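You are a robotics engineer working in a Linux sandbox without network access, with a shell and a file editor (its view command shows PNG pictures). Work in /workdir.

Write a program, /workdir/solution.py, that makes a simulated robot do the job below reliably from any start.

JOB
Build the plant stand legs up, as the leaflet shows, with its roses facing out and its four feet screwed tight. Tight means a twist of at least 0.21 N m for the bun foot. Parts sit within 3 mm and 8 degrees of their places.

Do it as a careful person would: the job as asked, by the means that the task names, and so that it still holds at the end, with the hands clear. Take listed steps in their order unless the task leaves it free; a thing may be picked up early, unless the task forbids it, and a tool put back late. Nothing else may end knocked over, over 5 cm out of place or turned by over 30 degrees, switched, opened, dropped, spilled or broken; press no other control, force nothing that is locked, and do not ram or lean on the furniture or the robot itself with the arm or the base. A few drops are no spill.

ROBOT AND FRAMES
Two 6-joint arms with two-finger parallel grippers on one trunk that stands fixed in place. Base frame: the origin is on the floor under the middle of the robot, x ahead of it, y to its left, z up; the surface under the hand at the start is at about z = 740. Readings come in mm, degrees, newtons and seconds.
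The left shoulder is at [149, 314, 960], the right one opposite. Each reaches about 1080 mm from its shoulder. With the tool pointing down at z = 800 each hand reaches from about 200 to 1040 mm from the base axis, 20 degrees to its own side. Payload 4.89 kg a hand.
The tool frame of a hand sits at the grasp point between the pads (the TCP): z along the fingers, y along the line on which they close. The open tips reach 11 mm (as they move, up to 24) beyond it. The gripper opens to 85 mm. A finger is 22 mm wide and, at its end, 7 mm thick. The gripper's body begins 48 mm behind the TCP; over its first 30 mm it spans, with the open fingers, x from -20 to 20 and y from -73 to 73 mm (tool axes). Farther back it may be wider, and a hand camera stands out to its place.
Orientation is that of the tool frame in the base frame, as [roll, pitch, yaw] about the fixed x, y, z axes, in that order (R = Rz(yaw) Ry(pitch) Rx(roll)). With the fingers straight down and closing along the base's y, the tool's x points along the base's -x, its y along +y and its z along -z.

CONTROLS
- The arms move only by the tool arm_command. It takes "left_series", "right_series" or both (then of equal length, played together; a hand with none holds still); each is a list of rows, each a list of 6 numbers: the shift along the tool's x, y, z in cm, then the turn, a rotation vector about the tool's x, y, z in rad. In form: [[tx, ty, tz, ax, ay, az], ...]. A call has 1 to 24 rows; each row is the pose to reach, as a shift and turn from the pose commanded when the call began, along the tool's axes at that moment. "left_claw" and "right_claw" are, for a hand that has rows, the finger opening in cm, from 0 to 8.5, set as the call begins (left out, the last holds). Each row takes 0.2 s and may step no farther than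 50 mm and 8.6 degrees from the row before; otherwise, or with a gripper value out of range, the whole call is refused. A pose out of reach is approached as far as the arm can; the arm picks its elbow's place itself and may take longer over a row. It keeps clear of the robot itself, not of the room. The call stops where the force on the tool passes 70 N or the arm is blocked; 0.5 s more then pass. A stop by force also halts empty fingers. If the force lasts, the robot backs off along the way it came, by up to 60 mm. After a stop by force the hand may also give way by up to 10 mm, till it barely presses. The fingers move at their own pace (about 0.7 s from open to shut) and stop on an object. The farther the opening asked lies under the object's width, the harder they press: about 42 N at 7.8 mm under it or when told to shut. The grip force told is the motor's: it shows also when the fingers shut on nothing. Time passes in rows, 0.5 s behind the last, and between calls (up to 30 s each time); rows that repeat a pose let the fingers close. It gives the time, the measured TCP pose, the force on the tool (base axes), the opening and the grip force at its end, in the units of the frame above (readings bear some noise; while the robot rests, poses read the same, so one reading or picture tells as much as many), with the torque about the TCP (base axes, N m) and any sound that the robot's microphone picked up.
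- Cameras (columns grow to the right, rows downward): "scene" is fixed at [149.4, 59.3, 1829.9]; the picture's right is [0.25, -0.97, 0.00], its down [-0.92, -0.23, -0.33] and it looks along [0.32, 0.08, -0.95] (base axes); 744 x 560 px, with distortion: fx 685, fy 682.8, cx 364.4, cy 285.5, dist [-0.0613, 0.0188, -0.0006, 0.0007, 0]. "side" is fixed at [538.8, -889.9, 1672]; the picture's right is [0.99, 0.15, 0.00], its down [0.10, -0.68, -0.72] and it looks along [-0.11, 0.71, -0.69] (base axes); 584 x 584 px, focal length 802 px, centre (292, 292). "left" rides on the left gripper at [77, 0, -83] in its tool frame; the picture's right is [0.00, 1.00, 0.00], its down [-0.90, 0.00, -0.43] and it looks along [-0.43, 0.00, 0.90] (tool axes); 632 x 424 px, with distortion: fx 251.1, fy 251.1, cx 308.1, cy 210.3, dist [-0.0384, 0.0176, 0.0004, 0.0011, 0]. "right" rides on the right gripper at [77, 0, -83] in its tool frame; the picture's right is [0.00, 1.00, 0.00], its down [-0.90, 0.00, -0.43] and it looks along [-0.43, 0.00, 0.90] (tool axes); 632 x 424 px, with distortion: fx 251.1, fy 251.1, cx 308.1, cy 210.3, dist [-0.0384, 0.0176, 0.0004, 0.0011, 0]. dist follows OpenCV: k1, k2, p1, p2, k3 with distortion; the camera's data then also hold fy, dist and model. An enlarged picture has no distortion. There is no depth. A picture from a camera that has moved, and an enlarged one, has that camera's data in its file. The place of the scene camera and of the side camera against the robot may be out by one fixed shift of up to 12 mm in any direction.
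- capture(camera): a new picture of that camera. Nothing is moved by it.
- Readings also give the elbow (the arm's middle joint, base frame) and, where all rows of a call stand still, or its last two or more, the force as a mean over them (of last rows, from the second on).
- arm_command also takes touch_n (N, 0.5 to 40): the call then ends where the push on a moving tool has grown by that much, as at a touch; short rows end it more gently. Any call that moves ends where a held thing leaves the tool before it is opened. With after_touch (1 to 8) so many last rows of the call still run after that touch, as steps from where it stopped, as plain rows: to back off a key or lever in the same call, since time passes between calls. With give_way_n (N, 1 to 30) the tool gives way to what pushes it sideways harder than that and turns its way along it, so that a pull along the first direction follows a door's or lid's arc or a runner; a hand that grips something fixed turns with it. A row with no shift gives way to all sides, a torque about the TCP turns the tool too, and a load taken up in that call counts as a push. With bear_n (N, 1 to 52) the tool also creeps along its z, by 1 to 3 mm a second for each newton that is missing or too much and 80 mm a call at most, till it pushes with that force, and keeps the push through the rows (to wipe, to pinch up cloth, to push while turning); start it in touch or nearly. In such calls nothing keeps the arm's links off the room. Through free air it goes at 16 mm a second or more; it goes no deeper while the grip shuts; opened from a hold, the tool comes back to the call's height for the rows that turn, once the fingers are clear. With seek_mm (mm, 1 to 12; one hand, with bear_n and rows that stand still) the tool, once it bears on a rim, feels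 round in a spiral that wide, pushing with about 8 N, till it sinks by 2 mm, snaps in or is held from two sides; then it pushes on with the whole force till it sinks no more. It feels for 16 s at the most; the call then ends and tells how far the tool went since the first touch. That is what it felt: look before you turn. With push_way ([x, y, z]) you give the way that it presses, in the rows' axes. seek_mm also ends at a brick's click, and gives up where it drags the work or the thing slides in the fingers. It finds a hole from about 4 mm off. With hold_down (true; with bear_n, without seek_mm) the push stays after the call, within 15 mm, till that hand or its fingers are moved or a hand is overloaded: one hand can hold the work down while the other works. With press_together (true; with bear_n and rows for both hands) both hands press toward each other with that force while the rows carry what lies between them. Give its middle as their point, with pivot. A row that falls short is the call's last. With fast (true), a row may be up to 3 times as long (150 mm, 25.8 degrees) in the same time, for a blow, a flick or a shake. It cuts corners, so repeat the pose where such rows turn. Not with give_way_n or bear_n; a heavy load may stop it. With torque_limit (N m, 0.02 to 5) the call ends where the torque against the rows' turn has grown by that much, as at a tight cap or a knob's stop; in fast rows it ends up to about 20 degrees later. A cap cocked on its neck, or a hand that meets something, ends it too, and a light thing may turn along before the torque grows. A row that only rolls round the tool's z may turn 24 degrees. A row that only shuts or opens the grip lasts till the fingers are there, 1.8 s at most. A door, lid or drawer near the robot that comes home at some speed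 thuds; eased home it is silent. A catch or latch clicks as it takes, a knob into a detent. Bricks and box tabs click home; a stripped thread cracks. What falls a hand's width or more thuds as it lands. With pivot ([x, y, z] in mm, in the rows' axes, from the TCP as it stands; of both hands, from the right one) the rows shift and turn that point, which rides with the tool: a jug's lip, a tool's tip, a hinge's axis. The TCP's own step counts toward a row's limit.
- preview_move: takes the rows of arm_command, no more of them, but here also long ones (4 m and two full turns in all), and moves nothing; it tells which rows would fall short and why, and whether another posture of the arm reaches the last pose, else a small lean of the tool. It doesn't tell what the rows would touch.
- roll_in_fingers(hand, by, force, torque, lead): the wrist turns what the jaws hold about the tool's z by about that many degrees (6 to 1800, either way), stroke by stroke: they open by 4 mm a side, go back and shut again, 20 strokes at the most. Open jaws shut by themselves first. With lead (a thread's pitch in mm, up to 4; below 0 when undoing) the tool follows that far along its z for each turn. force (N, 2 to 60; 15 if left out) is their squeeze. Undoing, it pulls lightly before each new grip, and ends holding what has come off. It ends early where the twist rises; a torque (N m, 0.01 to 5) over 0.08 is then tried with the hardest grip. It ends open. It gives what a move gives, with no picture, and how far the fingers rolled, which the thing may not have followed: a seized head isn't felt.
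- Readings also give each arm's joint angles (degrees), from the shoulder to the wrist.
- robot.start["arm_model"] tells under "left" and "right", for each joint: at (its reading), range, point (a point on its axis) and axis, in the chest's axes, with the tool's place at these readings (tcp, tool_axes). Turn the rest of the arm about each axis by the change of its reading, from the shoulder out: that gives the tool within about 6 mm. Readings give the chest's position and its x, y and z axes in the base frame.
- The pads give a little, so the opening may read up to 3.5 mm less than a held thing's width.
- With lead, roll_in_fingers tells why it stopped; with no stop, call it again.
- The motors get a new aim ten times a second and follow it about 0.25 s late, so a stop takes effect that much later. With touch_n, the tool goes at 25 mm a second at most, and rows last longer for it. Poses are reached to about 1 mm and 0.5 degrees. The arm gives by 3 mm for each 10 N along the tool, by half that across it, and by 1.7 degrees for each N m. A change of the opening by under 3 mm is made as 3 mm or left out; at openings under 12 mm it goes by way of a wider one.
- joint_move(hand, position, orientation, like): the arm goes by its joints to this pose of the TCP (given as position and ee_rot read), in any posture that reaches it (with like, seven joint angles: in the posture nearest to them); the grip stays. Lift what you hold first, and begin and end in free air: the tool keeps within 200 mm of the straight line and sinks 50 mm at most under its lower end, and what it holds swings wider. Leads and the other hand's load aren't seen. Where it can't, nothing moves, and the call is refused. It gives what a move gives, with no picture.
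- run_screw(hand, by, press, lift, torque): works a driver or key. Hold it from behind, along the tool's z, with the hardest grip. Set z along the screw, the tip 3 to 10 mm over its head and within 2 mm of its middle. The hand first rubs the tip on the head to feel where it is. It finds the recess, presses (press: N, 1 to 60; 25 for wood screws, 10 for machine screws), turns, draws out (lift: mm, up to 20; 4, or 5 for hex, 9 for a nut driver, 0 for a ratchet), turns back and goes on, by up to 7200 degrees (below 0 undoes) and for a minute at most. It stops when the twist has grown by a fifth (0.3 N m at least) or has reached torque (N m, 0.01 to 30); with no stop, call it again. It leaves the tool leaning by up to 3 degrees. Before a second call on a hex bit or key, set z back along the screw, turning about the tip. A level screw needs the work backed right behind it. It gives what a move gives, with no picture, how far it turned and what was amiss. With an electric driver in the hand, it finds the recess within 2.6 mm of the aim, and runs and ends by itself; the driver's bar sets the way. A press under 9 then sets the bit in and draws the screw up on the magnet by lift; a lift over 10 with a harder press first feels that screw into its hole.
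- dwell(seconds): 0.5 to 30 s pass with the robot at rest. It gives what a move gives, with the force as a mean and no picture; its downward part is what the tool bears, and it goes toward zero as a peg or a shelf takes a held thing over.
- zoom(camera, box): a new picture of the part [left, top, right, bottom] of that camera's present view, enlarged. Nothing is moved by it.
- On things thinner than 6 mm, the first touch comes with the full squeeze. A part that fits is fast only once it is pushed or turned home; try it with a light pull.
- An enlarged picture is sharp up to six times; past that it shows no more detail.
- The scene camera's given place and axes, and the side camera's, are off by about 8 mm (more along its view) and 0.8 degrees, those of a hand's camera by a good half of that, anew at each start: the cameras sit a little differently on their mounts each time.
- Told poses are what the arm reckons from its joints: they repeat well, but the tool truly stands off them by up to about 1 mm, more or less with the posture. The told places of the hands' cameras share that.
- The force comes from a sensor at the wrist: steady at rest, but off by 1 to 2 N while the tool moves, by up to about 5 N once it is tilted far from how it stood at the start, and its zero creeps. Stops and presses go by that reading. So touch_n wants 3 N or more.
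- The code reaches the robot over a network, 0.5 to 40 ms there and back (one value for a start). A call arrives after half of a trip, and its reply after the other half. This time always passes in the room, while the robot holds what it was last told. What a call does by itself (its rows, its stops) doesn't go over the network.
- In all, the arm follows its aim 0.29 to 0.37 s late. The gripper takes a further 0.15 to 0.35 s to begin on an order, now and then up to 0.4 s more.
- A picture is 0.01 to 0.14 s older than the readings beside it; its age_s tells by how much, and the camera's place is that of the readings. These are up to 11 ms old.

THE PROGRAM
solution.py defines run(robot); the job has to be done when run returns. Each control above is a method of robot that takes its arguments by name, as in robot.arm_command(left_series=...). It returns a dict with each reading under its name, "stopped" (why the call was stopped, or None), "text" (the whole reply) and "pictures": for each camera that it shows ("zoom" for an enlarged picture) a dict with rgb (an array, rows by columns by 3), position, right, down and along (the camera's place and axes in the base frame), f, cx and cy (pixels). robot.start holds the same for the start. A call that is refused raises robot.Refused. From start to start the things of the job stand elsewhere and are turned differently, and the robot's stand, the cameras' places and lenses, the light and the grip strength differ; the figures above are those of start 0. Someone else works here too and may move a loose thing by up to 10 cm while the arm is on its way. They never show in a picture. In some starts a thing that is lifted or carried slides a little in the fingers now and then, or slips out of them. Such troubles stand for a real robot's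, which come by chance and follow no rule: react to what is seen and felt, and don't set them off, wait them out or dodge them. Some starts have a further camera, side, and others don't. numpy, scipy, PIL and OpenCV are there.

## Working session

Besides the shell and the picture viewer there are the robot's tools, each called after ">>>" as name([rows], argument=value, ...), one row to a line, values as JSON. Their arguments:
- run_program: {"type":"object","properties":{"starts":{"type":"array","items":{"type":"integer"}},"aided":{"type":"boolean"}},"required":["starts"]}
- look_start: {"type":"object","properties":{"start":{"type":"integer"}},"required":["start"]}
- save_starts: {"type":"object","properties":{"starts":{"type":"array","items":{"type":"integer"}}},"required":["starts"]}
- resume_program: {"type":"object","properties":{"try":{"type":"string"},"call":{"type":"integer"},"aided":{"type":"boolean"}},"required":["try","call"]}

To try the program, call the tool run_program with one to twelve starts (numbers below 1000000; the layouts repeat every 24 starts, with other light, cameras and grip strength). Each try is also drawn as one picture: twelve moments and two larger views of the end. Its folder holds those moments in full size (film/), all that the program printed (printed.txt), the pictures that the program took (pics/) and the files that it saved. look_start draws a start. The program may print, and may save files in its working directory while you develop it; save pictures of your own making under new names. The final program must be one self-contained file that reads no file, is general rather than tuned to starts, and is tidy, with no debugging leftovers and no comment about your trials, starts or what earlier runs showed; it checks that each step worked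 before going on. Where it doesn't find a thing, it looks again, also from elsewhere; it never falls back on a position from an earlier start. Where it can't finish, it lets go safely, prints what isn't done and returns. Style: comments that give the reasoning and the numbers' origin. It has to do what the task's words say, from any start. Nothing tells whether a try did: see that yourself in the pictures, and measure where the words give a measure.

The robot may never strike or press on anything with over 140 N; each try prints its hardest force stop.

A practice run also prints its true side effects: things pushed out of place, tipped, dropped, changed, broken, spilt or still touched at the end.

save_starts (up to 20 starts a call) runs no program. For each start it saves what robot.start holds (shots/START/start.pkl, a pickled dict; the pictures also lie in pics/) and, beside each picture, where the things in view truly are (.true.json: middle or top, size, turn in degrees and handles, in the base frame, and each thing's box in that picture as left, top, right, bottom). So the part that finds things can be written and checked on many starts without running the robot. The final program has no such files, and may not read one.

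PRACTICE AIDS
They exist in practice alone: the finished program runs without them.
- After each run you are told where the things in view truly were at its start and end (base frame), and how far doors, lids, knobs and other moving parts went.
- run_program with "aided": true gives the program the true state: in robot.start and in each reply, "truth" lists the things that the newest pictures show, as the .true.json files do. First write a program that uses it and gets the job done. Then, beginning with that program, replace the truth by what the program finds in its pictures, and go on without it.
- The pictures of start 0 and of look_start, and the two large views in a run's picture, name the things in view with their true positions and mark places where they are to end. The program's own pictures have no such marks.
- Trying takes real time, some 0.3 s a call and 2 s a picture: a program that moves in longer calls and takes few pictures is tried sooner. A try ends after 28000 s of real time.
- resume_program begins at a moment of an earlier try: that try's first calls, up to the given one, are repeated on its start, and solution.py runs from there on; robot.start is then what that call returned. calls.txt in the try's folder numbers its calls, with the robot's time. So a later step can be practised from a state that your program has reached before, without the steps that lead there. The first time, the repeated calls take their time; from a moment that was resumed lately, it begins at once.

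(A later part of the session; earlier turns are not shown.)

```bash
cd /workdir && cat src/30_vision.py src/40_arm.py
```

```text
# ---------------------------------------------------------------- pictures and edge fitting

class View:
    """A picture with its camera. `mounts` holds each camera's measured offset from its told place."""

    def __init__(self, camera, picture, mounts):
        self.camera, self.mounts = camera, mounts
        self.rgb = cv2.GaussianBlur(picture["rgb"].astype(np.float32), (0, 0), 0.8)
        self.open = picture.get("open", np.ones(self.rgb.shape[:2], np.uint8))
        self.focal = np.array([picture["f"], picture.get("fy", picture["f"])])
        # Picture coordinates count from the first pixel's corner, array indices from its middle.
        self.centre = np.array([picture["cx"], picture["cy"]]) - 0.5
        self.lens = picture.get("dist")
        self.told = shift(*picture["position"])
        axes = np.c_[picture["right"], picture["down"], picture["along"]]
        self.told[:3, :3] = Rotation.from_matrix(axes).as_matrix()
        self.slack = np.eye(4)

    @property
    def pose(self):
        return self.told @ self.mounts[self.camera] @ self.slack

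    @property
    def eye(self):
        return self.pose[:3, 3]

    def project(self, points):
        q = apply(inverse(self.pose), points)
        xy = q[..., :2] / np.maximum(q[..., 2:], 1.0)
        if self.lens is not None:
            k1, k2, p1, p2, k3 = self.lens
            x, y = np.clip(xy[..., 0], -3, 3), np.clip(xy[..., 1], -3, 3)
            r = x * x + y * y
            gain = 1 + r * (k1 + r * (k2 + r * k3))
            xy = np.stack([x * gain + 2 * p1 * x * y + p2 * (r + 2 * x * x),
                           y * gain + p1 * (r + 2 * y * y) + 2 * p2 * x * y], -1)
        return xy * self.focal + self.centre

    def shows(self, points, border=3):
        uv = self.project(points)
        return np.all((uv >= border) & (uv < np.array(self.rgb.shape[1::-1]) - 1 - border), -1)

    def clear(self, points):
        """Which points are in the picture and not behind the robot."""
        uv = np.clip(np.rint(self.project(points)), 0, np.array(self.open.shape[::-1]) - 1).astype(int)
        return self.shows(points) & (self.open[uv[..., 1], uv[..., 0]] > 0)

    def cover(self, points):
        """Mark the outline round these points as hidden by the robot."""
        points = points[apply(inverse(self.pose), points)[:, 2] > 10]
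        if len(points) > 2:
            cv2.fillConvexPoly(self.open, cv2.convexHull(np.rint(self.project(points)).astype(np.int32)), 0)

    def colours(self, points):
        """Colours at a two-dimensional array of points."""
        uv = self.project(points).astype(np.float32)
        return cv2.remap(self.rgb, uv[..., 0], uv[..., 1], cv2.INTER_LINEAR, borderMode=cv2.BORDER_REPLICATE)

    def pixel(self, points):
        """Size of a pixel at these points."""
        return apply(inverse(self.pose), points)[..., 2] / self.focal[0]


def in_sight(eye, points, solids):
    """Which points no solid (shape, pose, margin) hides from the eye."""
    rays, depth = unit(eye - points), norm(eye - points)
    free = np.ones(len(points), bool)
    for shape, T, margin in solids:
        offset = apply(T, shape.middle) - points
        along = np.sum(offset * rays, 1)
        reach = shape.radius + max(margin, 0)
        near = free & (norm(offset - along[:, None] * rays) < reach) & (along > -reach)
        if not near.any():
            continue
        # March from where each ray enters the shape's bounding box, in strides that cannot skip a rod.
        U = inverse(T)
        p, d = apply(U, points[near]), rays[near] @ U[:3, :3].T
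        grown = shape.bounds + max(margin, 0) * np.array([[-1], [1]])
        t = (grown[:, None] - p) / np.where(np.abs(d) < 1e-9, 1e-9, d)
        first, last = np.maximum(t.min(0).max(1), 0), np.minimum(t.max(0).min(1), depth[near] - 15)
        cut = last > first
        if cut.any():
            first, last = first[cut, None], last[cut, None]
            steps = first + (last - first) * np.linspace(0, 1, int((last - first).max() / 3) + 4)
            blocked = shape.distance(p[cut, None] + steps[..., None] * d[cut, None]).min(1) < margin
            free[np.flatnonzero(near)[cut][blocked]] = False
    return free


class Edges:
    """The lines of a shape that a view should show, and the picture's contrast across each of them."""

    def __init__(self, view, shape, T, reach, others=()):
        points, tangents = shape.lines(apply(inverse(T), view.eye))
        points, tangents = apply(T, points), tangents @ T[:3, :3].T
        keep = view.clear(points)
        keep[keep] = in_sight(view.eye, points[keep], [(shape, T, -0.35), *others])
        across = np.cross(tangents, unit(view.eye - points))
        keep &= norm(across) > 0.25
        self.points, self.across, tangents = points[keep], unit(across[keep]), tangents[keep]
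        self.pixel = view.pixel(self.points)
        if len(self.points) < 8:
            self.points, self.across, self.pixel = self.points[:0], self.across[:0], self.pixel[:0]
            self.offsets, self.contrast = np.linspace(-1, 1, 5), np.zeros((0, 5))
            return
        pixel = np.median(self.pixel)
        reach = max(reach, 3 * pixel)
        stride = max(pixel / 2, reach / 40)
        self.offsets = np.arange(-int(reach / stride) - 2, int(reach / stride) + 3) * stride
        # Contrast is taken over about two pixels, and averaged along the line against the grain.
        gap = max(1, int(round(pixel / stride)))
        samples = self.points[:, None] + self.offsets[:, None] * self.across[:, None]
        slide = tangents[:, None] * min(1.5 * pixel, 0.7)
        colour = sum(view.colours(samples + k * slide) for k in (-1, 0, 1)) / 3
        self.contrast = np.zeros(samples.shape[:2])
        self.contrast[:, gap:-gap] = norm(colour[:, 2 * gap:] - colour[:, :-2 * gap]) / np.sqrt(3)

    def nearest(self, spread):
        """Offset of the likeliest edge at each point, and how clear it is (0 where there is none)."""
        c = self.contrast
        peak = np.zeros(c.shape, bool)
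        # Under 5 grey levels a step is no more than the cameras' grain.
        peak[:, 1:-1] = (c[:, 1:-1] >= c[:, :-2]) & (c[:, 1:-1] > c[:, 2:]) & (c[:, 1:-1] > 5) & (c[:, :-2] * c[:, 2:] > 0)
        spread = np.maximum(spread, 1.2 * self.pixel)[:, None]
        merit = peak * np.sqrt(c) * np.exp(-0.5 * (self.offsets / spread) ** 2)
        rows, k = np.arange(len(c)), np.clip(merit.argmax(1), 1, c.shape[1] - 2)
        low, mid, high = c[rows, k - 1], c[rows, k], c[rows, k + 1]
        fine = np.clip((low - high) / np.minimum(2 * (low - 2 * mid + high), -1e-6), -0.5, 0.5)
        offset = self.offsets[k] + fine * (self.offsets[1] - self.offsets[0])
        return offset, (merit[rows, k] > 0.02) * np.minimum(mid / 20, 1)

    def slopes(self, frame):
        """How far each edge moves across itself for a twist of the shape in that frame."""
        U = inverse(frame)
        across = self.across @ U[:3, :3].T
        return np.c_[across, np.cross(apply(U, self.points), across)]

    def equations(self, spread):
        """Offsets and their weights; edges far beyond the spread are taken for something else's."""
        offset, clear = self.nearest(spread)
        noise = np.hypot(0.12, 0.3 * self.pixel)
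        return offset, clear / noise ** 2 / (1 + (offset / np.maximum(0.6 * spread, noise)) ** 2) ** 2

    def support(self):
        """Share of the lines that the picture shows where they should be."""
        offset, clear = self.nearest(0.4)
        close = np.abs(offset) < np.maximum(0.55, 0.8 * self.pixel)
        return float(np.mean(close * np.sqrt(clear))) if len(offset) else 0.0


def spreads(mm, degrees):
    return np.maximum(np.r_[mm, np.radians(degrees)], 1e-6)


def fit(views, shape, T, freedom, reach, others=(), frame=None):
    """Move a shape from pose T onto its edges in the views; gives the pose and its support.

    `freedom` says how far it may have shifted and turned, along the axes of `frame` (by default the
    base's axes at the shape's middle); `reach` is how far from T its edges are looked for.
    """
    frame = shift(*apply(T, shape.middle)) if frame is None else frame
    twist = np.zeros(6)

    def moved():
        return frame @ from_twist(twist) @ inverse(frame) @ T

    if reach > 2:
        twist = _best_jump([Edges(v, shape, T, 1.6 * reach, others) for v in views], frame, freedom, reach)
    for spread in (1.5, 1.0, 0.6, 0.4, 0.3):
        normal, pull = np.diag(freedom ** -2), -twist / freedom ** 2
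        for view in views:
            edges = Edges(view, shape, moved(), 2.5 * spread, others)
            offset, weight = edges.equations(spread)
            slopes = edges.slopes(shift(*frame[:3, :3] @ twist[:3]) @ frame)
            # Neighbouring points err alike, so a view counts as some 30 separate readings.
            weight = weight * min(1, 30 / max(len(weight), 1))
            normal += slopes.T @ (slopes * weight[:, None])
            pull += slopes.T @ (offset * weight)
        twist = twist + np.linalg.solve(normal, pull)
    edges = [Edges(v, shape, moved(), 1.2, others) for v in views]
    count = sum(len(e.points) for e in edges)
    return moved(), sum(e.support() * len(e.points) for e in edges) / max(count, 20)


def _best_jump(edge_sets, frame, freedom, reach):
    """Try a grid of twists over the three freest directions; gives the one that meets most edges."""
    edge_sets = [e for e in edge_sets if len(e.points)]
    if not edge_sets:
        return np.zeros(6)
    slopes = [e.slopes(frame) for e in edge_sets]
    lever = np.maximum(np.percentile(np.abs(np.vstack(slopes)), 90, 0), 1e-3)
    span = np.minimum(2.5 * freedom * lever, reach)
    axes = [np.zeros(1)] * 6
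    for k in np.argsort(-span)[:3]:
        n = min(int(span[k] / 0.7), 8)
        axes[k] = np.linspace(-1, 1, 2 * n + 1) * (n > 0) * span[k] / lever[k]
    twists = np.stack(np.meshgrid(*axes, indexing="ij"), -1).reshape(-1, 6)
    merit = np.zeros(len(twists))
    for edges, slope in zip(edge_sets, slopes):
        stride = edges.offsets[1] - edges.offsets[0]
        strength = np.sqrt(np.clip(edges.contrast - 4, 0, 40)).astype(np.float32)
        width = 2 * int(max(0.35, reach / 20) / stride) + 1
        strength = cv2.dilate(strength, np.ones((1, width), np.uint8))
        rows = np.arange(0, len(slope), 1 + len(slope) // 250)
        at = np.rint((twists @ slope[rows].T - edges.offsets[0]) / stride).astype(int)
        merit += strength[rows, np.clip(at, 0, strength.shape[1] - 1)].mean(1) * len(slope)
    return twists[np.argmax(merit * (1 - 0.01 * np.sum((twists / freedom) ** 2, 1)))]


def adjust_mounts(views, things, mounts, doubts, table):
    """Refine the cameras' mounts, the things' places and the table's height together; gives that height.

    `things` are (shape, pose) lists that are changed in place; `doubts` maps each camera to be
    refined to how far off its mount may be.
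    """
    cameras = list(doubts)
    first_view = 6 * len(cameras)
    first_thing = first_view + 6 * len(views)
    # The arm stands off its told pose by up to 1 mm, which differs from view to view.
    view_doubts = [spreads([0.3] * 3, [0.03] * 3) if v.camera in HANDS else np.full(6, 1e-6) for v in views]
    doubt = np.concatenate([doubts[c] for c in cameras] + view_doubts + [[20, 20, 0.2]] * len(things) + [[1.0]])
    total = np.zeros(len(doubt))
    for spread in (2.0, 1.2, 0.7, 0.4, 0.3):
        normal, pull = np.diag(doubt ** -2), -total / doubt ** 2
        for (i, view), (j, (shape, T)) in itertools.product(enumerate(views), enumerate(things)):
            others = [(s, U, 0.5) for k, (s, U) in enumerate(things) if k != j]
            edges = Edges(view, shape, T, 2.5 * spread, others)
            offset, weight = edges.equations(spread)
            slopes = np.zeros((len(offset), len(doubt)))
            own = edges.slopes(shift(*T[:3, 3]))
            slopes[:, first_thing + 3 * j:first_thing + 3 * j + 3], slopes[:, -1] = own[:, [0, 1, 5]], own[:, 2]
            slopes[:, first_view + 6 * i:first_view + 6 * i + 6] = -edges.slopes(view.pose)
            if view.camera in cameras:
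                k = 6 * cameras.index(view.camera)
                slopes[:, k:k + 6] = -edges.slopes(view.pose)
            normal += slopes.T @ (slopes * weight[:, None]) / 5
            pull += slopes.T @ (offset * weight) / 5
        step = np.linalg.solve(normal, pull)
        total += step
        for k, camera in enumerate(cameras):
            mounts[camera] = mounts[camera] @ from_twist(step[6 * k:6 * k + 6])
        for i, view in enumerate(views):
            view.slack = view.slack @ from_twist(step[first_view + 6 * i:first_view + 6 * i + 6])
        for j, thing in enumerate(things):
            x, y, yaw = step[first_thing + 3 * j:first_thing + 3 * j + 3]
            at = thing[1][:3, 3]
            thing[1] = shift(*(at + [x, y, step[-1]])) @ turn("z", np.degrees(yaw)) @ shift(*-at) @ thing[1]
    return table + total[-1]


# ---------------------------------------------------------------- the arms and their room

HANDS = ("left", "right")
# The beam that carries the arms, and the mast behind it.
TRUNK = Shape(hidden=[box(-140, 165, -555, 555, 700, 800), box(-100, -40, -30, 30, 800, 2000)])


def tip_reach(opening):
    """How far the fingertips lie beyond the TCP: each finger swings on a 57 mm link."""
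    return np.sqrt(57.0 ** 2 - (opening / 2 - 5) ** 2) - 32.3


def finger_boxes(opening):
    """Both fingers with their links, and the palm, in the tool frame; measured with the other hand's camera."""
    h, tip = opening / 2, tip_reach(opening)
    elbow = 64.5 + 0.13 * opening
    finger = [box(-11, 11, h, h + 7.5, tip - 38, tip), box(-9, 9, h, h + 14, tip - 45, tip - 6.5),
              box(-15, 15, h + 2, h + 34, tip - 62, tip - 44), box(-19.5, 19.5, 5, h + 12, -90, tip - 52),
              box(-15, 15, h + 15, (h + 34 + elbow) / 2, -80, tip - 58), box(-15, 15, 40, elbow, -98, tip - 76)]
    return finger + [np.sort(b * [1, -1, 1], 0) for b in finger] + [box(-20, 20, -42, 42, -105, -48)]


@functools.cache
def hand_skin(opening):
    """Points over the whole hand: fingers, wrist coupling, its plug, and the camera on its stalk."""
    plug = box(-57, -33, -18, 18, -126, -84)
    camera = [box(36, 53, -6, 6, -130, -112), box(53, 70, -6, 6, -122, -104), box(64, 102, -13, 13, -120, -84)]
    return Shape(hidden=finger_boxes(opening) + [plug] + camera, turned=[(0, 0, [(-165, 38), (-101, 38)])]).skin(6)


class Arm:
    """A six-joint arm whose right one mirrors the left; lengths come from the robot's own arm model."""

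    def __init__(self, hand, start):
        model = start["arm_model"][hand]
        self.mirror = np.array([1.0, 1.0 if hand == "left" else -1.0, 1.0])
        points = np.array(model["point"]) * self.mirror
        self.base = points[0] + np.array(start["chest position"]) * self.mirror
        sideways = np.array(model["axis"][1]) * self.mirror
        sideways *= -np.sign(sideways @ (points[1] - points[0]))
        self.offsets = (points - points[0]) @ sideways
        flat = points - np.outer(self.offsets, sideways)
        self.upper, self.fore = norm(flat[3] - flat[1]), norm(flat[4] - flat[3])
        self.wrist = abs((points[6] - points[5]) @ (np.array(model["axis"][5]) * self.mirror))
        self.tool = abs((np.array(model["tcp"]) - model["point"][5]) @ np.array(model["axis"][6]))
        # Stay off the joints' ends, the stretched elbow and the wrist's two singular angles.
        self.limits = np.delete(np.array(model["range"]), 2, 0) + [6, -6]
        self.limits[2, 0], self.limits[4] = 16, (25, 155)

    def solve(self, T):
        """Joint angles (elbow up) for a tool pose, or None."""
        x, z, tcp = T[:3, 0] * self.mirror, T[:3, 2] * self.mirror, T[:3, 3] * self.mirror
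        centre = tcp - self.tool * z - self.base
        radius = np.hypot(*centre[:2])
        if radius < 1.4 * abs(self.offsets[5]):
            return None
        swing = np.arctan2(centre[1], centre[0]) - np.arcsin(self.offsets[5] / radius)
        ahead, side = np.array([np.cos(swing), np.sin(swing), 0]), np.array([-np.sin(swing), np.cos(swing), 0])
        pitch = np.arctan2(-z @ ahead, -z[2])
        link = np.cos(pitch) * ahead - [0, 0, np.sin(pitch)]
        end = centre - self.wrist * link
        r, h = end @ ahead, end[2]
        cos = (r * r + h * h - self.upper ** 2 - self.fore ** 2) / (2 * self.upper * self.fore)
        if abs(cos) > 1:
            return None
        bend = np.arccos(cos)
        lift = np.arctan2(r, h) - np.arctan2(self.fore * np.sin(bend), self.upper + self.fore * cos)
        roll = np.arctan2(np.cross(link, x) @ z, -link @ x)
        q = np.degrees([-swing, lift, bend, lift + bend - pitch, np.arccos(np.clip(-z @ side, -1, 1)), roll])
        return q if np.all((q >= self.limits[:, 0]) & (q <= self.limits[:, 1])) else None

    def place(self, Q):
        """Tool poses for rows of joint angles, and balls (x, y, z, radius) that cover the links."""
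        swing, lift, bend, dip, fold, roll = np.radians(np.atleast_2d(Q)).T[:, :, None]
        up = np.array([0, 0, 1.0])
        ahead = np.cos(swing) * [1, 0, 0] - np.sin(swing) * [0, 1, 0]
        side = np.cross(up, ahead)
        elbow = self.base + self.upper * (np.sin(lift) * ahead + np.cos(lift) * up)
        end = elbow + self.fore * (np.sin(lift + bend) * ahead + np.cos(lift + bend) * up)
        pitch = lift + bend - dip
        link = np.cos(pitch) * ahead - np.sin(pitch) * up
        z = -np.sin(fold) * (np.sin(pitch) * ahead + np.cos(pitch) * up) - np.cos(fold) * side
        x = -np.cos(roll) * link + np.sin(roll) * np.cross(z, link)
        knee = end + self.offsets[5] * side
        centre = knee + self.wrist * link
        tcp = centre + self.tool * z
        outer, inner = self.offsets[1] * side, self.offsets[3] * side
        base = self.base + 0 * side
        # Tubes and joint housings with their radii, from the shoulder out; the last two are the hand.
        links = [(base - 130 * up, base + 15 * up, 66, 3), (base, base + 1.15 * outer, 66, 3),
                 (base + outer, elbow + outer, 56, 12), (elbow + 1.15 * outer, elbow + inner, 64, 4),
                 (elbow + inner, end + inner, 46, 12), (end + inner + 25 * side, knee, 46, 7),
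                 (knee - 25 * link, centre, 46, 6), (centre - 25 * z, centre + 80 * z, 44, 6),
                 (tcp - 130 * z, tcp - 20 * z, 62, 3), (tcp - 100 * z + 83 * x, tcp - 115 * z + 55 * x, 25, 2)]
        balls = []
        for a, b, radius, n in links:
            middles = (a[:, None] + np.linspace(0, 1, n)[:, None] * (b - a)[:, None]) * self.mirror
            balls.append(np.concatenate([middles, np.full(middles.shape[:2] + (1,), radius)], 2))
        T = np.tile(np.eye(4), (len(x), 1, 1))
        T[:, :3, 0], T[:, :3, 2], T[:, :3, 3] = x * self.mirror, z * self.mirror, tcp * self.mirror
        T[:, :3, 1] = np.cross(T[:, :3, 2], T[:, :3, 0])
        return T, np.concatenate(balls, 1)


# Slices of the balls that Arm.place gives.
INNER_LINKS, MOVING_LINKS, HAND_BALLS = slice(0, 32), slice(6, 53), slice(53, 58)


def ball_gap(a, b):
    """Least gap between two sets of balls, for each row of the first."""
    return (norm(a[:, :, None, :3] - b[..., None, :, :3]) - a[:, :, None, 3] - b[..., None, :, 3]).min((1, 2))


class Room:
    """What one arm has to keep clear of: solids (shape, pose, margin) and the other arm's balls."""

    def __init__(self, arm, solids, other_arm):
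        self.arm, self.other_arm = arm, other_arm
        self.solids = [(shape, inverse(T), margin) for shape, T, margin in solids]

    def gaps(self, Q, skin, enough=25.0):
        """The gap left beyond each obstacle's margin, up to `enough`, for each row of joint angles."""
        T, balls = self.arm.place(Q)
        links = balls[:, MOVING_LINKS]
        gaps = np.full((len(self.solids) + 2, len(T)), enough)
        gaps[-1] = ball_gap(balls[:, 6:], self.other_arm) - 30
        gaps[-2] = ball_gap(balls[:, HAND_BALLS], balls[:, INNER_LINKS])
        middle = skin.mean(0)
        spread = norm(skin - middle).max()
        middles = T[:, :3, :3] @ middle + T[:, :3, 3]
        for gap, (shape, U, margin) in zip(gaps, self.solids):
            for points, radii, rows in self._near(shape, U, margin + enough, T, skin, middles, spread, links):
                np.minimum.at(gap, rows, shape.distance(points) - radii - margin)
        return np.minimum(gaps.T, enough)

    @staticmethod
    def _near(shape, U, reach, T, skin, middles, spread, links):
        """The points of hand and links that come near a solid, in its frame, with radii and rows."""
        def outside(points):
            return np.maximum(shape.bounds[0] - points, points - shape.bounds[1]).max(-1)

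        # The arm model is good to 6 mm, so the links count as that much thicker.
        points = apply(U, links[..., :3])
        near = outside(points) < links[..., 3] + reach + 6
        if near.any():
            yield points[near], links[..., 3][near] + 6, np.nonzero(near)[0]
        rows = np.flatnonzero(outside(apply(U, middles)) < spread + reach)
        if len(rows):
            local = U @ T[rows]
            points = skin @ local[:, :3, :3].transpose(0, 2, 1) + local[:, None, :3, 3]
            near = outside(points) < reach
            yield points[near], 0.0, rows[np.nonzero(near)[0]]

    def gap_along(self, poses, skin, enough=8.0):
        """Least gap at these tool poses; far below zero where the arm cannot take one of them."""
        Q = [self.arm.solve(T) for T in poses]
        if any(q is None for q in Q):
            return -1000.0
        return self.gaps(np.array(Q), skin, enough).min()

    def is_free(self, a, b, skin, margin):
        """Whether the straight way between two sets of joint angles keeps the margin."""
        n = int(np.abs(b - a) @ [12, 12, 9, 5, 4, 2] / 12) + 2
        Q = np.linspace(a, b, n)
        return all(np.all(self.gaps(Q[k::4], skin, 13.0) >= margin) for k in (2, 0, 1, 3) if k < n)

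    def route(self, start, goal, skin, thorough=True):
        """Joint angles to pass through from start to goal, or None."""
        ends = np.array([start, goal])
        # Keep 12 mm in hand; where an end of the way is nearer to an obstacle, come no nearer than that.
        margin = np.minimum(12.0, self.gaps(ends, skin).min(0) - 0.5)
        if self.is_free(start, goal, skin, margin):
            return [start, goal]
        # Next simplest is up, across and down; near full stretch the arm has to draw in as it rises.
        tools = self.arm.place(ends)[0]
        inward = unit((self.arm.base * self.arm.mirror - tools[:, :3, 3]) * [1, 1, 0])
        for rise, draw in itertools.product((0, 40, 80, 130, 190), (0, 70, 160)):
            top = tools[:, 2, 3].max() + rise
            raised = [self.arm.solve(shift(*draw * d + [0, 0, top - T[2, 3]]) @ T) for T, d in zip(tools, inward)]
            if all(q is not None for q in raised):
                way = [start, *raised, goal]
                if all(self.is_free(a, b, skin, margin) for a, b in zip(way, way[1:])):
                    return self._shorten(way, skin, margin)
        way = self._grow_trees(start, goal, skin, margin) if thorough else None
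        return way and self._shorten(way, skin, margin)

    def _shorten(self, way, skin, margin):
        short, at = [way[0]], 0
        while at < len(way) - 1:
            at = next(k for k in range(len(way) - 1, at, -1) if k == at + 1 or self.is_free(way[at], way[k], skin, margin))
            short.append(way[at])
        return short

    def _grow_trees(self, start, goal, skin, margin):
        """Random trees from both ends, over postures in which the fingers still point downward."""
        random = np.random.default_rng(0)
        trees = [[[start]], [[goal]]]
        low, high = np.minimum(start, goal), np.maximum(start, goal)
        slack = np.array([30, 35, 40, 50, 30, 60])
        low, high = np.maximum(low - slack, self.arm.limits[:, 0]), np.minimum(high + slack, self.arm.limits[:, 1])
        for k in range(600):
            aim = random.uniform(low, high)
            if abs(aim[1] + aim[2] - aim[3]) > 60:
                continue
            reached = []
            for tree, stride in ((trees[k % 2], 25), (trees[1 - k % 2], 400)):
                branch = min(tree, key=lambda b: norm(b[-1] - aim))
                aim = branch[-1] + (aim - branch[-1]) * min(1, stride / norm(aim - branch[-1]))
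                if not self.is_free(branch[-1], aim, skin, margin):
                    break
                tree.append(branch + [aim])
                reached.append(tree[-1])
            if len(reached) == 2:
                first, second = reached[::-1] if k % 2 else reached
                return first + second[-2::-1]
        return None
```

```bash
cd /workdir && cat src/50_rig.py src/60_bench.py src/65_survey.py
```

```text
# ---------------------------------------------------------------- commanding the robot

class Trouble(Exception):
    """A step did not go as planned."""


class Rig:
    """The robot's controls, with the last readings and each hand's commanded pose."""

    def __init__(self, robot):
        self.robot, self.reading = robot, dict(robot.start)
        self.arms = {hand: Arm(hand, robot.start) for hand in HANDS}
        self.aim = {hand: self.pose(hand) for hand in HANDS}
        self.mounts = {camera: np.eye(4) for camera in HANDS + ("scene",)}
        self.lenses = {camera: View(camera, robot.start["pictures"][camera], self.mounts) for camera in self.mounts}
        # Where each hand's camera is told to sit in the tool frame.
        self.seats = {hand: inverse(self.aim[hand]) @ self.lenses[hand].told for hand in HANDS}

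    def pose(self, hand):
        T = shift(*self.reading[hand + "_position"])
        T[:3, :3] = Rotation.from_euler("xyz", self.reading[hand + "_ee_rot"], degrees=True).as_matrix()
        return T

    def joints(self, hand):
        # The third of the seven angles belongs to a joint that this arm doesn't have.
        return np.delete(self.reading[hand + "_joint angles"], 2)

    def opening(self, hand):
        return self.reading[hand + "_opening"]

    def force(self, hand):
        return np.array(self.reading[hand + "_ft_force"])

    def balls(self, hand):
        return self.arms[hand].place(self.joints(hand))[1][0]

    def call(self, control, **arguments):
        reply = getattr(self.robot, control)(**arguments)
        self.reading.update(reply)
        return reply

    def play(self, hand, poses, opening=None, **options):
        """Pass through tool poses; gives the reason for a stop, or None."""
        # A call takes 24 rows; 21 rows of 8 degrees keep its rotation vectors under half a turn.
        for first in range(0, len(poses), 21):
            rows = poses[first:first + 21]
            arguments = {hand + "_series": [(to_twist(inverse(self.aim[hand]) @ T) / [10, 10, 10, 1, 1, 1]).tolist() for T in rows]}
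            if opening is not None:
                arguments[hand + "_claw"] = float(opening) / 10
            stopped = self.call("arm_command", **arguments, **options)["stopped"]
            # The arm follows its aim to about 1 mm; after a stop or a larger miss, go on from where it is.
            miss, twist = apart(rows[-1], self.pose(hand))
            self.aim[hand] = self.pose(hand) if stopped or miss > 2.5 or twist > 1.5 else rows[-1]
            if stopped:
                return stopped
            if miss > 8 or twist > 5:
                return "fell short"
        return None

    def glide(self, hand, goal, stride=25.0, **options):
        """Move the tool in a straight line; gives the reason for a stop, or None."""
        start = self.aim[hand]
        distance, angle = apart(start, goal)
        n = int(max(distance / stride, angle / 7.5)) + 1
        return self.play(hand, [blend(start, goal, (k + 1) / n) for k in range(n)], **options)

    def grip(self, hand, opening):
        """Open or shut the fingers and wait for them; gives the opening reached."""
        self.play(hand, [self.aim[hand]], opening)
        for _ in range(4):
            before = self.opening(hand)
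            self.play(hand, [self.aim[hand]])
            if abs(self.opening(hand) - before) < 0.5:
                break
        return self.opening(hand)

    def follow(self, hand, way, goal, opening=None):
        """Go through a list of joint angles and end at the pose that the last of them stands for."""
        Q = np.vstack([np.linspace(a, b, int(np.abs(b - a).max() * 2) + 2) for a, b in zip(way, way[1:])])
        poses = self.arms[hand].place(Q)[0]
        # Rows of at most 38 mm and 7.5 degrees, and a short first and last one for a soft start and stop.
        steps = np.array([apart(A, B) for A, B in zip(poses, poses[1:])])
        progress = np.r_[0, np.cumsum(np.maximum((steps / [34, 6.5]).max(1), np.abs(np.diff(Q, axis=0)).max(1) / 8))]
        n = int(progress[-1]) + 1
        marks = (np.arange(n) + 0.5) / n * progress[-1]
        rows = [poses[k] for k in np.searchsorted(progress, marks)]
        stopped = self.play(hand, rows + [goal], opening)
        if stopped:
            raise Trouble(f"the {hand} arm stopped on its way: {stopped}")

    def lens(self, camera, tool=None):
        """The camera's whole view, without a new picture; a hand's camera as it is with the tool there."""
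        view = self.lenses[camera]
        if camera in HANDS:
            view.told = (self.pose(camera) if tool is None else tool) @ self.seats[camera]
        return view

    def look(self, camera, points=None):
        """A new picture: the whole view, or enlarged so that it just holds these points."""
        if points is None:
            picture = self.robot.capture(camera=camera)["pictures"][camera]
        else:
            lens = self.lens(camera)
            size = np.array(lens.rgb.shape[1::-1], float)
            uv = np.clip(lens.project(points), 0, size)
            # Pictures gain no detail beyond six times.
            half = size / 2 * np.clip((np.ptp(uv, axis=0) / size).max(), 1 / 6, 1)
            middle = np.clip((uv.min(0) + uv.max(0)) / 2, half, size - half)
            picture = self._zoom(camera, middle - half, middle + half)
        return self._view(camera, picture)

    def _view(self, camera, picture):
        """A picture's view, with the parts of the robot that are in the way marked."""
        view = View(camera, picture, self.mounts)
        if camera in HANDS:
            view.tool = view.told @ inverse(self.seats[camera])
            for b in finger_boxes(self.opening(camera)):
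                view.cover(apply(view.tool, corners(b + [[-1.5], [1.5]])))
        else:
            for ball in np.vstack([self.balls(hand) for hand in HANDS]):
                view.cover(ball[:3] + ring_marks(0, 0, 0, ball[3] + 12, 1, 12)[:, :3] @ view.pose[:3, :3].T)
        return view

    def _zoom(self, camera, low, high):
        return self.robot.zoom(camera=camera, box=np.r_[low, high].tolist())["pictures"]["zoom"]

    def mosaic(self, points, zoom=2.6):
        """One large scene picture, pieced together from enlarged ones that cover these points."""
        lens = self.lens("scene")
        size = np.array(lens.rgb.shape[1::-1], float)
        uv = lens.project(points[lens.shows(points, 0)])
        low, high = np.maximum(uv.min(0) - 10, 0), np.minimum(uv.max(0) + 10, size)
        tile = size / zoom
        counts = np.ceil((high - low) / (tile - 8)).astype(int)
        canvas = None
        for corner in itertools.product(*(np.linspace(a, b, n) for a, b, n in zip(low, high - tile, counts))):
            corner = np.clip(corner, 0, size - tile)
            if not np.any(np.all((uv > corner) & (uv < corner + tile), 1)):
                continue
            piece = self._zoom("scene", corner, corner + tile)
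            if canvas is None:
                # Enlarged pictures share the camera's axes, so they differ only by scale and shift.
                centre = (lens.centre - low + 12) * zoom
                canvas = dict(piece, f=lens.focal[0] * zoom, cx=centre[0], cy=centre[1])
                canvas["open"] = np.zeros(((high - low + 24) * zoom).astype(int)[::-1], np.uint8)
                canvas["rgb"] = np.zeros(canvas["open"].shape + (3,), np.uint8)
            scale = canvas["f"] / piece["f"]
            offset = centre - 0.5 - scale * (np.array([piece["cx"], piece["cy"]]) - 0.5)
            for layer, content in (("rgb", piece["rgb"]), ("open", np.ones(piece["rgb"].shape[:2], np.uint8))):
                cv2.warpAffine(np.ascontiguousarray(content), np.c_[scale * np.eye(2), offset], canvas["open"].shape[::-1],
                               canvas[layer], cv2.INTER_LINEAR, cv2.BORDER_TRANSPARENT)
        canvas["open"] = cv2.erode(canvas["open"], np.ones((9, 9), np.uint8))
        return self._view("scene", canvas)


# ---------------------------------------------------------------- the bench
# Its frame lies at the top's front left corner, x toward the back wall; the top stretches along -y.

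TABLE_HEIGHT, BENCH_DEPTH = 740.0, 600.0
KIT_WIDTH = 1000.0      # the stretch of the bench, from its left end, on which parts are looked for
BACK_ROW = 375.0        # leaflets stand behind this line
BENCH = Shape(boxes=[box(0, BENCH_DEPTH, -1600, 0, -30, 0)], step=12, bevel=1.0)
WALLS = Shape(hidden=[box(BENCH_DEPTH, 900, -2500, 300, -800, 1500), box(-1500, 900, 0, 300, -800, 1500)])
# Until the things on the bench are known, all of it counts as filled to the rods' or a leaflet's height.
UNKNOWN = Shape(hidden=[box(0, BENCH_DEPTH, -1600, 0, 0, ROD_TIP), box(BACK_ROW, BENCH_DEPTH, -1600, 0, 0, 265)])


def grid(xs, ys, z=0.0):
    return np.stack(np.broadcast_arrays(xs[:, None], ys[None, :], z), -1)


def kit_area(bench, step=25.0, z=0.0):
    return apply(bench, grid(np.arange(0, BENCH_DEPTH + 1, step), np.arange(-KIT_WIDTH, 1, step), z).reshape(-1, 3))


def tones(rgb):
    """Shade, warmth and greenness as logarithms, in which a change of the light is a mere offset."""
    return np.log(rgb + 8) @ np.array([[1 / 3, 1, -0.5], [1 / 3, 0, 1], [1 / 3, -1, -0.5]], np.float32)


def behind(eye, points, balls):
    """Which points a set of balls hides from the eye; there may be several sets."""
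    offset = (balls[..., :3] - eye).astype(np.float32)
    along = offset @ unit(points - eye).astype(np.float32).T
    return np.any(along ** 2 > np.sum(offset ** 2, -1, keepdims=True) - balls[..., 3:] ** 2, -2)


def find_bench(view):
    """Where the top's own colour ends along three sides, with brighter, warmer walls at the left and behind."""
    rows, columns = view.rgb.shape[:2]
    middle = tones(view.rgb[rows // 4:-rows // 4, columns // 4:-columns // 4]).reshape(-1, 3)
    middle = middle[middle[:, 0] < np.median(middle[:, 0])]
    top = np.median(middle[middle[:, 1] < np.median(middle[:, 1])], 0)

    def search(frames, xs, ys, strictness):
        step = xs[1] - xs[0]
        depth, length, best = round(BENCH_DEPTH / step), int(900 / step), []
        for frame in frames:
            points = apply(frame, grid(xs, ys))
            tone, seen = tones(view.colours(points)) - top, view.clear(points)
            like_top = cv2.blur(np.float32(norm(tone * [1.2, 12, 12]) < 1), (3, 3)) * seen
            along_x, along_y = (np.roll(tone, -1, k) - np.roll(tone, 1, k) for k in (0, 1))
            end = np.clip(along_y @ [2.5, 4, 0] - 0.15, 0, 1) * np.roll(like_top, 2, 1)
            back = np.clip(along_x @ [2.5, 4, 0] - 0.15, 0, 1) * np.roll(like_top, 2, 0)
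            front = np.clip(5 * np.abs(along_x[..., 0]) - 0.3, 0, 1) * np.roll(like_top, -2, 0)
            # The leaflet's edges are long bright steps too, but more of the top lies beyond them.
            beyond = strictness * cv2.blur(like_top, (5, 5))
            end, back = end - np.roll(beyond, -6, 1), back - np.roll(beyond, -6, 0)
            end, back, front = np.cumsum(end * seen, 0), np.cumsum(back * seen, 1), np.cumsum(front * seen, 1)
            back, front = (sums[:, length:] - sums[:, :-length] for sums in (back, front))
            merit = (end[depth:] - end[:-depth])[:, length:] + back[depth:] + 0.7 * front[:-depth]
            i, j = np.unravel_index(merit.argmax(), merit.shape)
            best.append((merit[i, j], frame @ shift(xs[i], ys[j + length])))
        return max(best, key=lambda b: b[0])[1]

    rough = search([shift(z=TABLE_HEIGHT) @ turn("z", a) for a in range(-70, 71, 2)],
                   np.arange(-100, 1500, 10.0), np.arange(-900, 1300, 10.0), 1.5)
    return search([rough @ turn("z", a) for a in np.arange(-2, 2.1, 0.25)],
                  np.arange(-30, 630, 3.0), np.arange(-930, 30, 3.0), 0.0)


def rest_poses(arm, other, bench, eye):
    """Tool poses and joint angles for an idle arm, best first: out of the scene camera's and the other arm's way."""
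    base = arm.base * arm.mirror
    poses = []
    for bearing, radius, z in itertools.product(range(-105, 106, 15), (280, 360, 460, 580), (1020, 1120, 1230, 1340)):
        poses.append(hand_pose(apply(shift(*base[:2]) @ turn("z", bearing), [radius, 0, z]), bearing + 180))
    found = [(T, q) for T in poses for q in [arm.solve(T)] if q is not None]
    Q = np.array([q for _, q in found])
    balls = arm.place(Q)[1]
    hidden = behind(eye, np.vstack([kit_area(bench, 50), kit_area(bench, 100, 100)]), balls).mean(1)
    # The other arm works along lines from its shoulder to points high over the bench.
    over = kit_area(bench, 200, 330)
    shoulder = other.base * other.mirror + [0, 0, 150]
    over = over[norm(over - shoulder) < 900]
    lanes = np.vstack([shoulder + share * (over - shoulder) for share in (0.4, 0.7, 1.0)] + [shoulder[None]])
    crowding = np.maximum(250 - ball_gap(balls[:, 6:], np.c_[lanes, np.zeros(len(lanes))]), 0)
    toward = norm(np.array([T[:2, 3] for T, _ in found]) - apply(bench, [200, -450, 0])[:2])
    return [found[k] for k in np.argsort(3000 * hidden + 0.6 * crowding + 0.1 * toward)]


# ---------------------------------------------------------------- finding things in a picture

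class Kind:
    """A kind of thing: its shape and paint, how many there are, and the ways in which it can rest.

    A rest is (tilts, period): turns that give about the same outline, and after how many degrees
    about the vertical that outline repeats (0 for a round one). The first rest is the usual one.
    """

    def __init__(self, name, shape, paint, count, rests):
        self.name, self.shape, self.paint, self.count = name, shape, paint, count
        self.rests = [([self.resting(T) for T in tilts], period) for tilts, period in rests]

    def resting(self, tilt):
        """The pose, tilted so, that puts the middle over the origin and the lowest point at its height."""
        x, y, _ = apply(tilt, self.shape.middle * [0, 0, 1])
        return shift(-x, -y, -apply(tilt, self.shape.hull)[:, 2].min()) @ tilt


class Thing:
    def __init__(self, kind, pose, support=1.0):
        self.kind, self.shape, self.pose, self.support = kind, kind.shape, pose, support
        # False while it is open which side an apron's rose or a rail's notch is on.
        self.sure = True

    @property
    def middle(self):
        return apply(self.pose, self.shape.middle)

    def solid(self, margin):
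        return self.shape, self.pose, margin


def spun(tilts, *angles):
    return [turn("z", a) @ T for T in tilts for a in angles]


LEVEL, FLIPPED = np.eye(4), turn("x", 180)
TOP = Kind("top", STAND, "top", 1, [([LEVEL], 90)])
PEGS = Kind("peg board", PEG_BOARD, "wood", 1, [([LEVEL], 90)])
RACKS = Kind("rack", RACK, "wood", 1, [([LEVEL], 180)])
SHEET = Kind("leaflet", LEAFLET, "white", 1, [([turn("z", -90) @ turn("x", LEAFLET_SLOPE)], 360)])
BLOCKS = Kind("corner block", BLOCK, "white", 4,
              [(spun([LEVEL], 0, 90, 180, 270), 90), (spun([turn("x", 90), turn("x", -90)], 0, 180), 180)])
APRONS = Kind("apron", APRON, "white", 4, [([LEVEL], 180), ([turn("x", -90), turn("x", 90)], 180)])
# A leg lies on its beads, its narrow end 3 degrees down.
LEGS = Kind("leg", LEG, "white", 4, [([LEVEL], 0), (spun([turn("y", 92.5)], 0, 180), 180), ([FLIPPED], 0)])
RAILS = Kind("cross rail", RAIL, "green", 2, [([LEVEL], 180), (spun([turn("x", 90)], 0, 180), 180)])
FEET = Kind("bun foot", FOOT, "white", 4, [([LEVEL], 0), ([FLIPPED], 0), ([turn("y", 90)], 360)])
PARTS = (BLOCKS, APRONS, LEGS, RAILS, FEET)


def ramp(values, low, high):
    return np.clip((values - low) / (high - low), 0, 1)


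class TopView:
    """A picture laid out flat on the bench and sorted by paint: +1 is that paint, -1 is not, 0 is not known."""

    CELL = 1.5

    def __init__(self, view, bench):
        self.view, self.bench = view, bench
        self.origin = np.array([-30.0, -KIT_WIDTH])
        cells = grid(np.arange(-30, BENCH_DEPTH + 30, self.CELL), np.arange(-KIT_WIDTH, 30, self.CELL))
        points = apply(bench, cells)
        self.seen = view.clear(points) & (BENCH.distance(cells - [0, 0, 15]) < -3)
        tone = tones(view.colours(points))
        shade, warmth, green = np.moveaxis(tone - self._top_tone(tone), -1, 0)
        # Measured against the bench: white paint is about 0.15 warmer, the top's pine 0.5, the holders' wood 0.9.
        wood, painted = ramp(warmth, 0.32, 0.45), ramp(green, 0.07, 0.13)
        bright = ramp(shade + 1.5 * np.clip(warmth, 0, 0.2), 0.15, 0.45)
        paints = {"white": bright * (1 - wood) * (1 - painted), "green": painted * (1 - wood),
                  "wood": ramp(warmth, 0.6, 0.72), "top": bright * (1 - painted) * ramp(-warmth, -0.85, -0.7)}
        self.paints = {name: np.float32((2 * share - 1) * self.seen) for name, share in paints.items()}
        self.paints["wood"][paints["white"] > 0.5] = 0
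        self.bare = self.seen & (np.maximum.reduce([bright, wood * ramp(shade, -0.6, -0.4), painted]) < 0.5)

    def _top_tone(self, tone):
        """The tone that the bare bench has round each cell."""
        if not self.seen.any():
            return tone
        usual = np.median(tone[self.seen & (tone[..., 0] <= np.percentile(tone[self.seen][:, 0], 30))], 0)
        local = usual
        for darker, brighter in ((-1, 0.45), (-0.35, 0.2), (-0.35, 0.2)):
            off = tone - local
            bare = self.seen & (norm(off[..., 1:]) < 0.07) & (off[..., 0] > darker) & (off[..., 0] < brighter)
            sums = cv2.blur(cv2.blur(np.float32(np.dstack([tone, bare]) * bare[..., None]), (45, 45)), (45, 45))
            local = (sums[..., :3] + 0.01 * usual) / (sums[..., 3:] + 0.01)
        return local

    def cell(self, points):
        """Row and column at which points show."""
        eye, points = apply(inverse(self.bench), self.view.eye), apply(inverse(self.bench), points)
        flat = eye[:2] + (points[..., :2] - eye[:2]) * eye[2] / np.maximum(eye[2] - points[..., 2:], 20)
        return (flat - self.origin) / self.CELL

    def frame(self, cell):
        """A frame on the bench at a row and column."""
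        return self.bench @ shift(*(self.origin + self.CELL * np.array(cell)))

    def draw(self, mask, shape, T, corner=(0, 0)):
        for piece in shape.pieces:
            outline = np.rint(16 * (self.cell(apply(T, piece)) - corner)[:, ::-1]).astype(np.int32)
            cv2.fillConvexPoly(mask, cv2.convexHull(outline), 1, shift=4)
        return mask

    def blank(self, thing, rim=1):
        """What a known thing covers says nothing about others."""
        mask = self.draw(np.zeros(self.seen.shape, np.uint8), thing.shape, thing.pose)
        mask = cv2.dilate(mask, np.ones((2 * rim + 1,) * 2, np.uint8)) > 0
        for name, paint in self.paints.items():
            # White parts stand on the wooden holders.
            if thing.kind.paint != "wood" or name == "wood":
                paint[mask] = 0
        return mask

    def patches(self, paint, least):
        """Bounds (rows, columns) of the patches of a paint that cover at least that area."""
        mask = cv2.morphologyEx(np.uint8(self.paints[paint] > 0.2), cv2.MORPH_OPEN, np.ones((3, 3), np.uint8))
        stats = cv2.connectedComponentsWithStats(cv2.dilate(mask, np.ones((3, 3), np.uint8)))[2][1:]
        return [np.array([[y, x], [y + h, x + w]]) for x, y, w, h, area in stats if area * self.CELL ** 2 >= least]

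    def match(self, kind, tilt, yaws, bounds):
        """The pose at which a thing's outline best covers its paint within bounds, and a merit up to 1."""
        middle, best = bounds.mean(0), (-1.0, None)
        for yaw in yaws:
            T = self.frame(middle) @ turn("z", yaw) @ tilt
            cells = self.cell(apply(T, kind.shape.hull))
            corner = np.floor(cells.min(0)) - 3
            inside = self.draw(np.zeros(np.int32(cells.max(0) - corner) + 5, np.uint8), kind.shape, T, corner)
            rim = cv2.dilate(inside, np.ones((5, 5), np.uint8)) - inside
            # The outline may slide till its middle is at the bounds' edge; a rim of other colours counts for it.
            size = np.array(inside.shape)
            low, high = bounds[0] - size // 2, bounds[1] + size // 2 + 1
            window = cv2.getRectSubPix(self.paints[kind.paint], tuple((high - low)[::-1].tolist()),
                                       tuple(((low + high - 1) / 2)[::-1].tolist()))
            template = np.float32(0.7 * inside / inside.sum() - 0.3 * rim / rim.sum())
            _, merit, _, at = cv2.minMaxLoc(cv2.matchTemplate(window, template, cv2.TM_CCORR))
            if merit > best[0]:
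                best = merit, self.frame(middle + low + at[::-1] - corner) @ turn("z", yaw)
        return best


def yaws_for(kind, period):
    """Yaws so close that the ends of the thing are never more than 3 mm off."""
    return np.linspace(0, period, int(np.radians(period) * kind.shape.radius / 6) + 1, endpoint=False)


def lying_freedom(mm, degrees):
    """A thing on a level surface can shift along it and turn about the vertical."""
    return spreads([mm, mm, 0.2], [0.1, 0.1, degrees])


def find_things(top, kinds, known, wanted, tumbled=False):
    """Explain the picture's patches, the likeliest first; adds to `known` and gives what it found.

    `wanted` maps each kind to how many are missing. With `tumbled`, rests other than the usual count too.
    """
    found, tried, proposals = [], [], {}
    while True:
        offers = []
        for kind in (k for k in kinds if wanted[k] > sum(t.kind is k for t in found)):
            size = np.sort(np.ptp(kind.shape.bounds, axis=0))
            for bounds in top.patches(kind.paint, 0.3 * size[0] * size[1]):
                if norm(np.ptp(bounds, axis=0)) * top.CELL < 0.45 * size[1 + (size[2] > 100)]:
                    continue
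                for n, (tilts, period) in enumerate(kind.rests if tumbled else kind.rests[:1 + (kind is LEGS)]):
                    key = (kind, n, bounds.tobytes())
                    if key not in proposals:
                        proposals[key] = top.match(kind, tilts[0], yaws_for(kind, period), bounds)
                    if proposals[key][0] > 0.3 and key not in tried:
                        offers.append((proposals[key][0], key, tilts, proposals[key][1]))
        if not offers:
            return found
        _, key, tilts, frame = max(offers, key=lambda offer: offer[0])
        # Several kinds may cover the same spot about equally well; their edges decide.
        rivals = [o for o in offers if norm(o[3][:2, 3] - frame[:2, 3]) < 40 and o[0] > proposals[key][0] - 0.15]
        tried += [o[1] for o in rivals]
        thing = max((confirm(top.view, key[0], frame, tilts, known) for _, key, tilts, frame in rivals), key=lambda t: t.support)
        if thing.support > 0.45 and not any(overlap(thing, other) for other in known):
            found.append(thing)
            known.append(thing)
            top.blank(thing)
            tried = [k for k in tried if k not in [o[1] for o in rivals] or k[0] is thing.kind]


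def overlap(a, b):
    return b.shape.distance(apply(inverse(b.pose) @ a.pose, a.shape.middle + 0.5 * (a.shape.hull - a.shape.middle))).min() < -3.5


def confirm(view, kind, frame, tilts, known):
    """The best edge fit of a thing whose outline shows at this frame on the bench."""
    for base in known:
        if base.kind in (TOP, PEGS, RACKS) and kind in PARTS:
            # On a board the thing is higher, and so nearer to the camera than it seemed.
            board = base.shape.boxes[0]
            ray = view.eye - frame[:3, 3]
            raised = shift(*ray * board[1, 2] / ray[2]) @ frame
            if np.all(np.abs(apply(inverse(base.pose), raised[:3, 3])[:2]) < board[1, :2]):
                frame = raised
                break
    others = [t.solid(0.5) for t in known if norm(t.middle - frame[:3, 3]) < t.shape.radius + 250]
    T, support = max((fit([view], kind.shape, frame @ tilt, lying_freedom(4, 6), 5, others) for tilt in tilts), key=lambda f: f[1])
    return Thing(kind, T, support)


def find_leaflet(top):
    """The sheet's lower edge: bench in front, white behind it, over the sheet's width."""
    strip = Kind("strip", Shape(hidden=[box(0, 12, -210, 210, 0, 0.1)]), "white", 1, [])
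    bounds = np.int32((np.array([[BACK_ROW - 40, -800], [BACK_ROW + 90, -210]]) - top.origin) / top.CELL)
    _, frame = top.match(strip, LEVEL, np.arange(-10, 11), bounds)
    T = frame @ turn("z", -90) @ turn("x", LEAFLET_SLOPE)
    for reach in (14, 5):
        T, support = fit([top.view], LEAFLET, T, lying_freedom(10, 1.5), reach)
    return Thing(SHEET, T, support)
```

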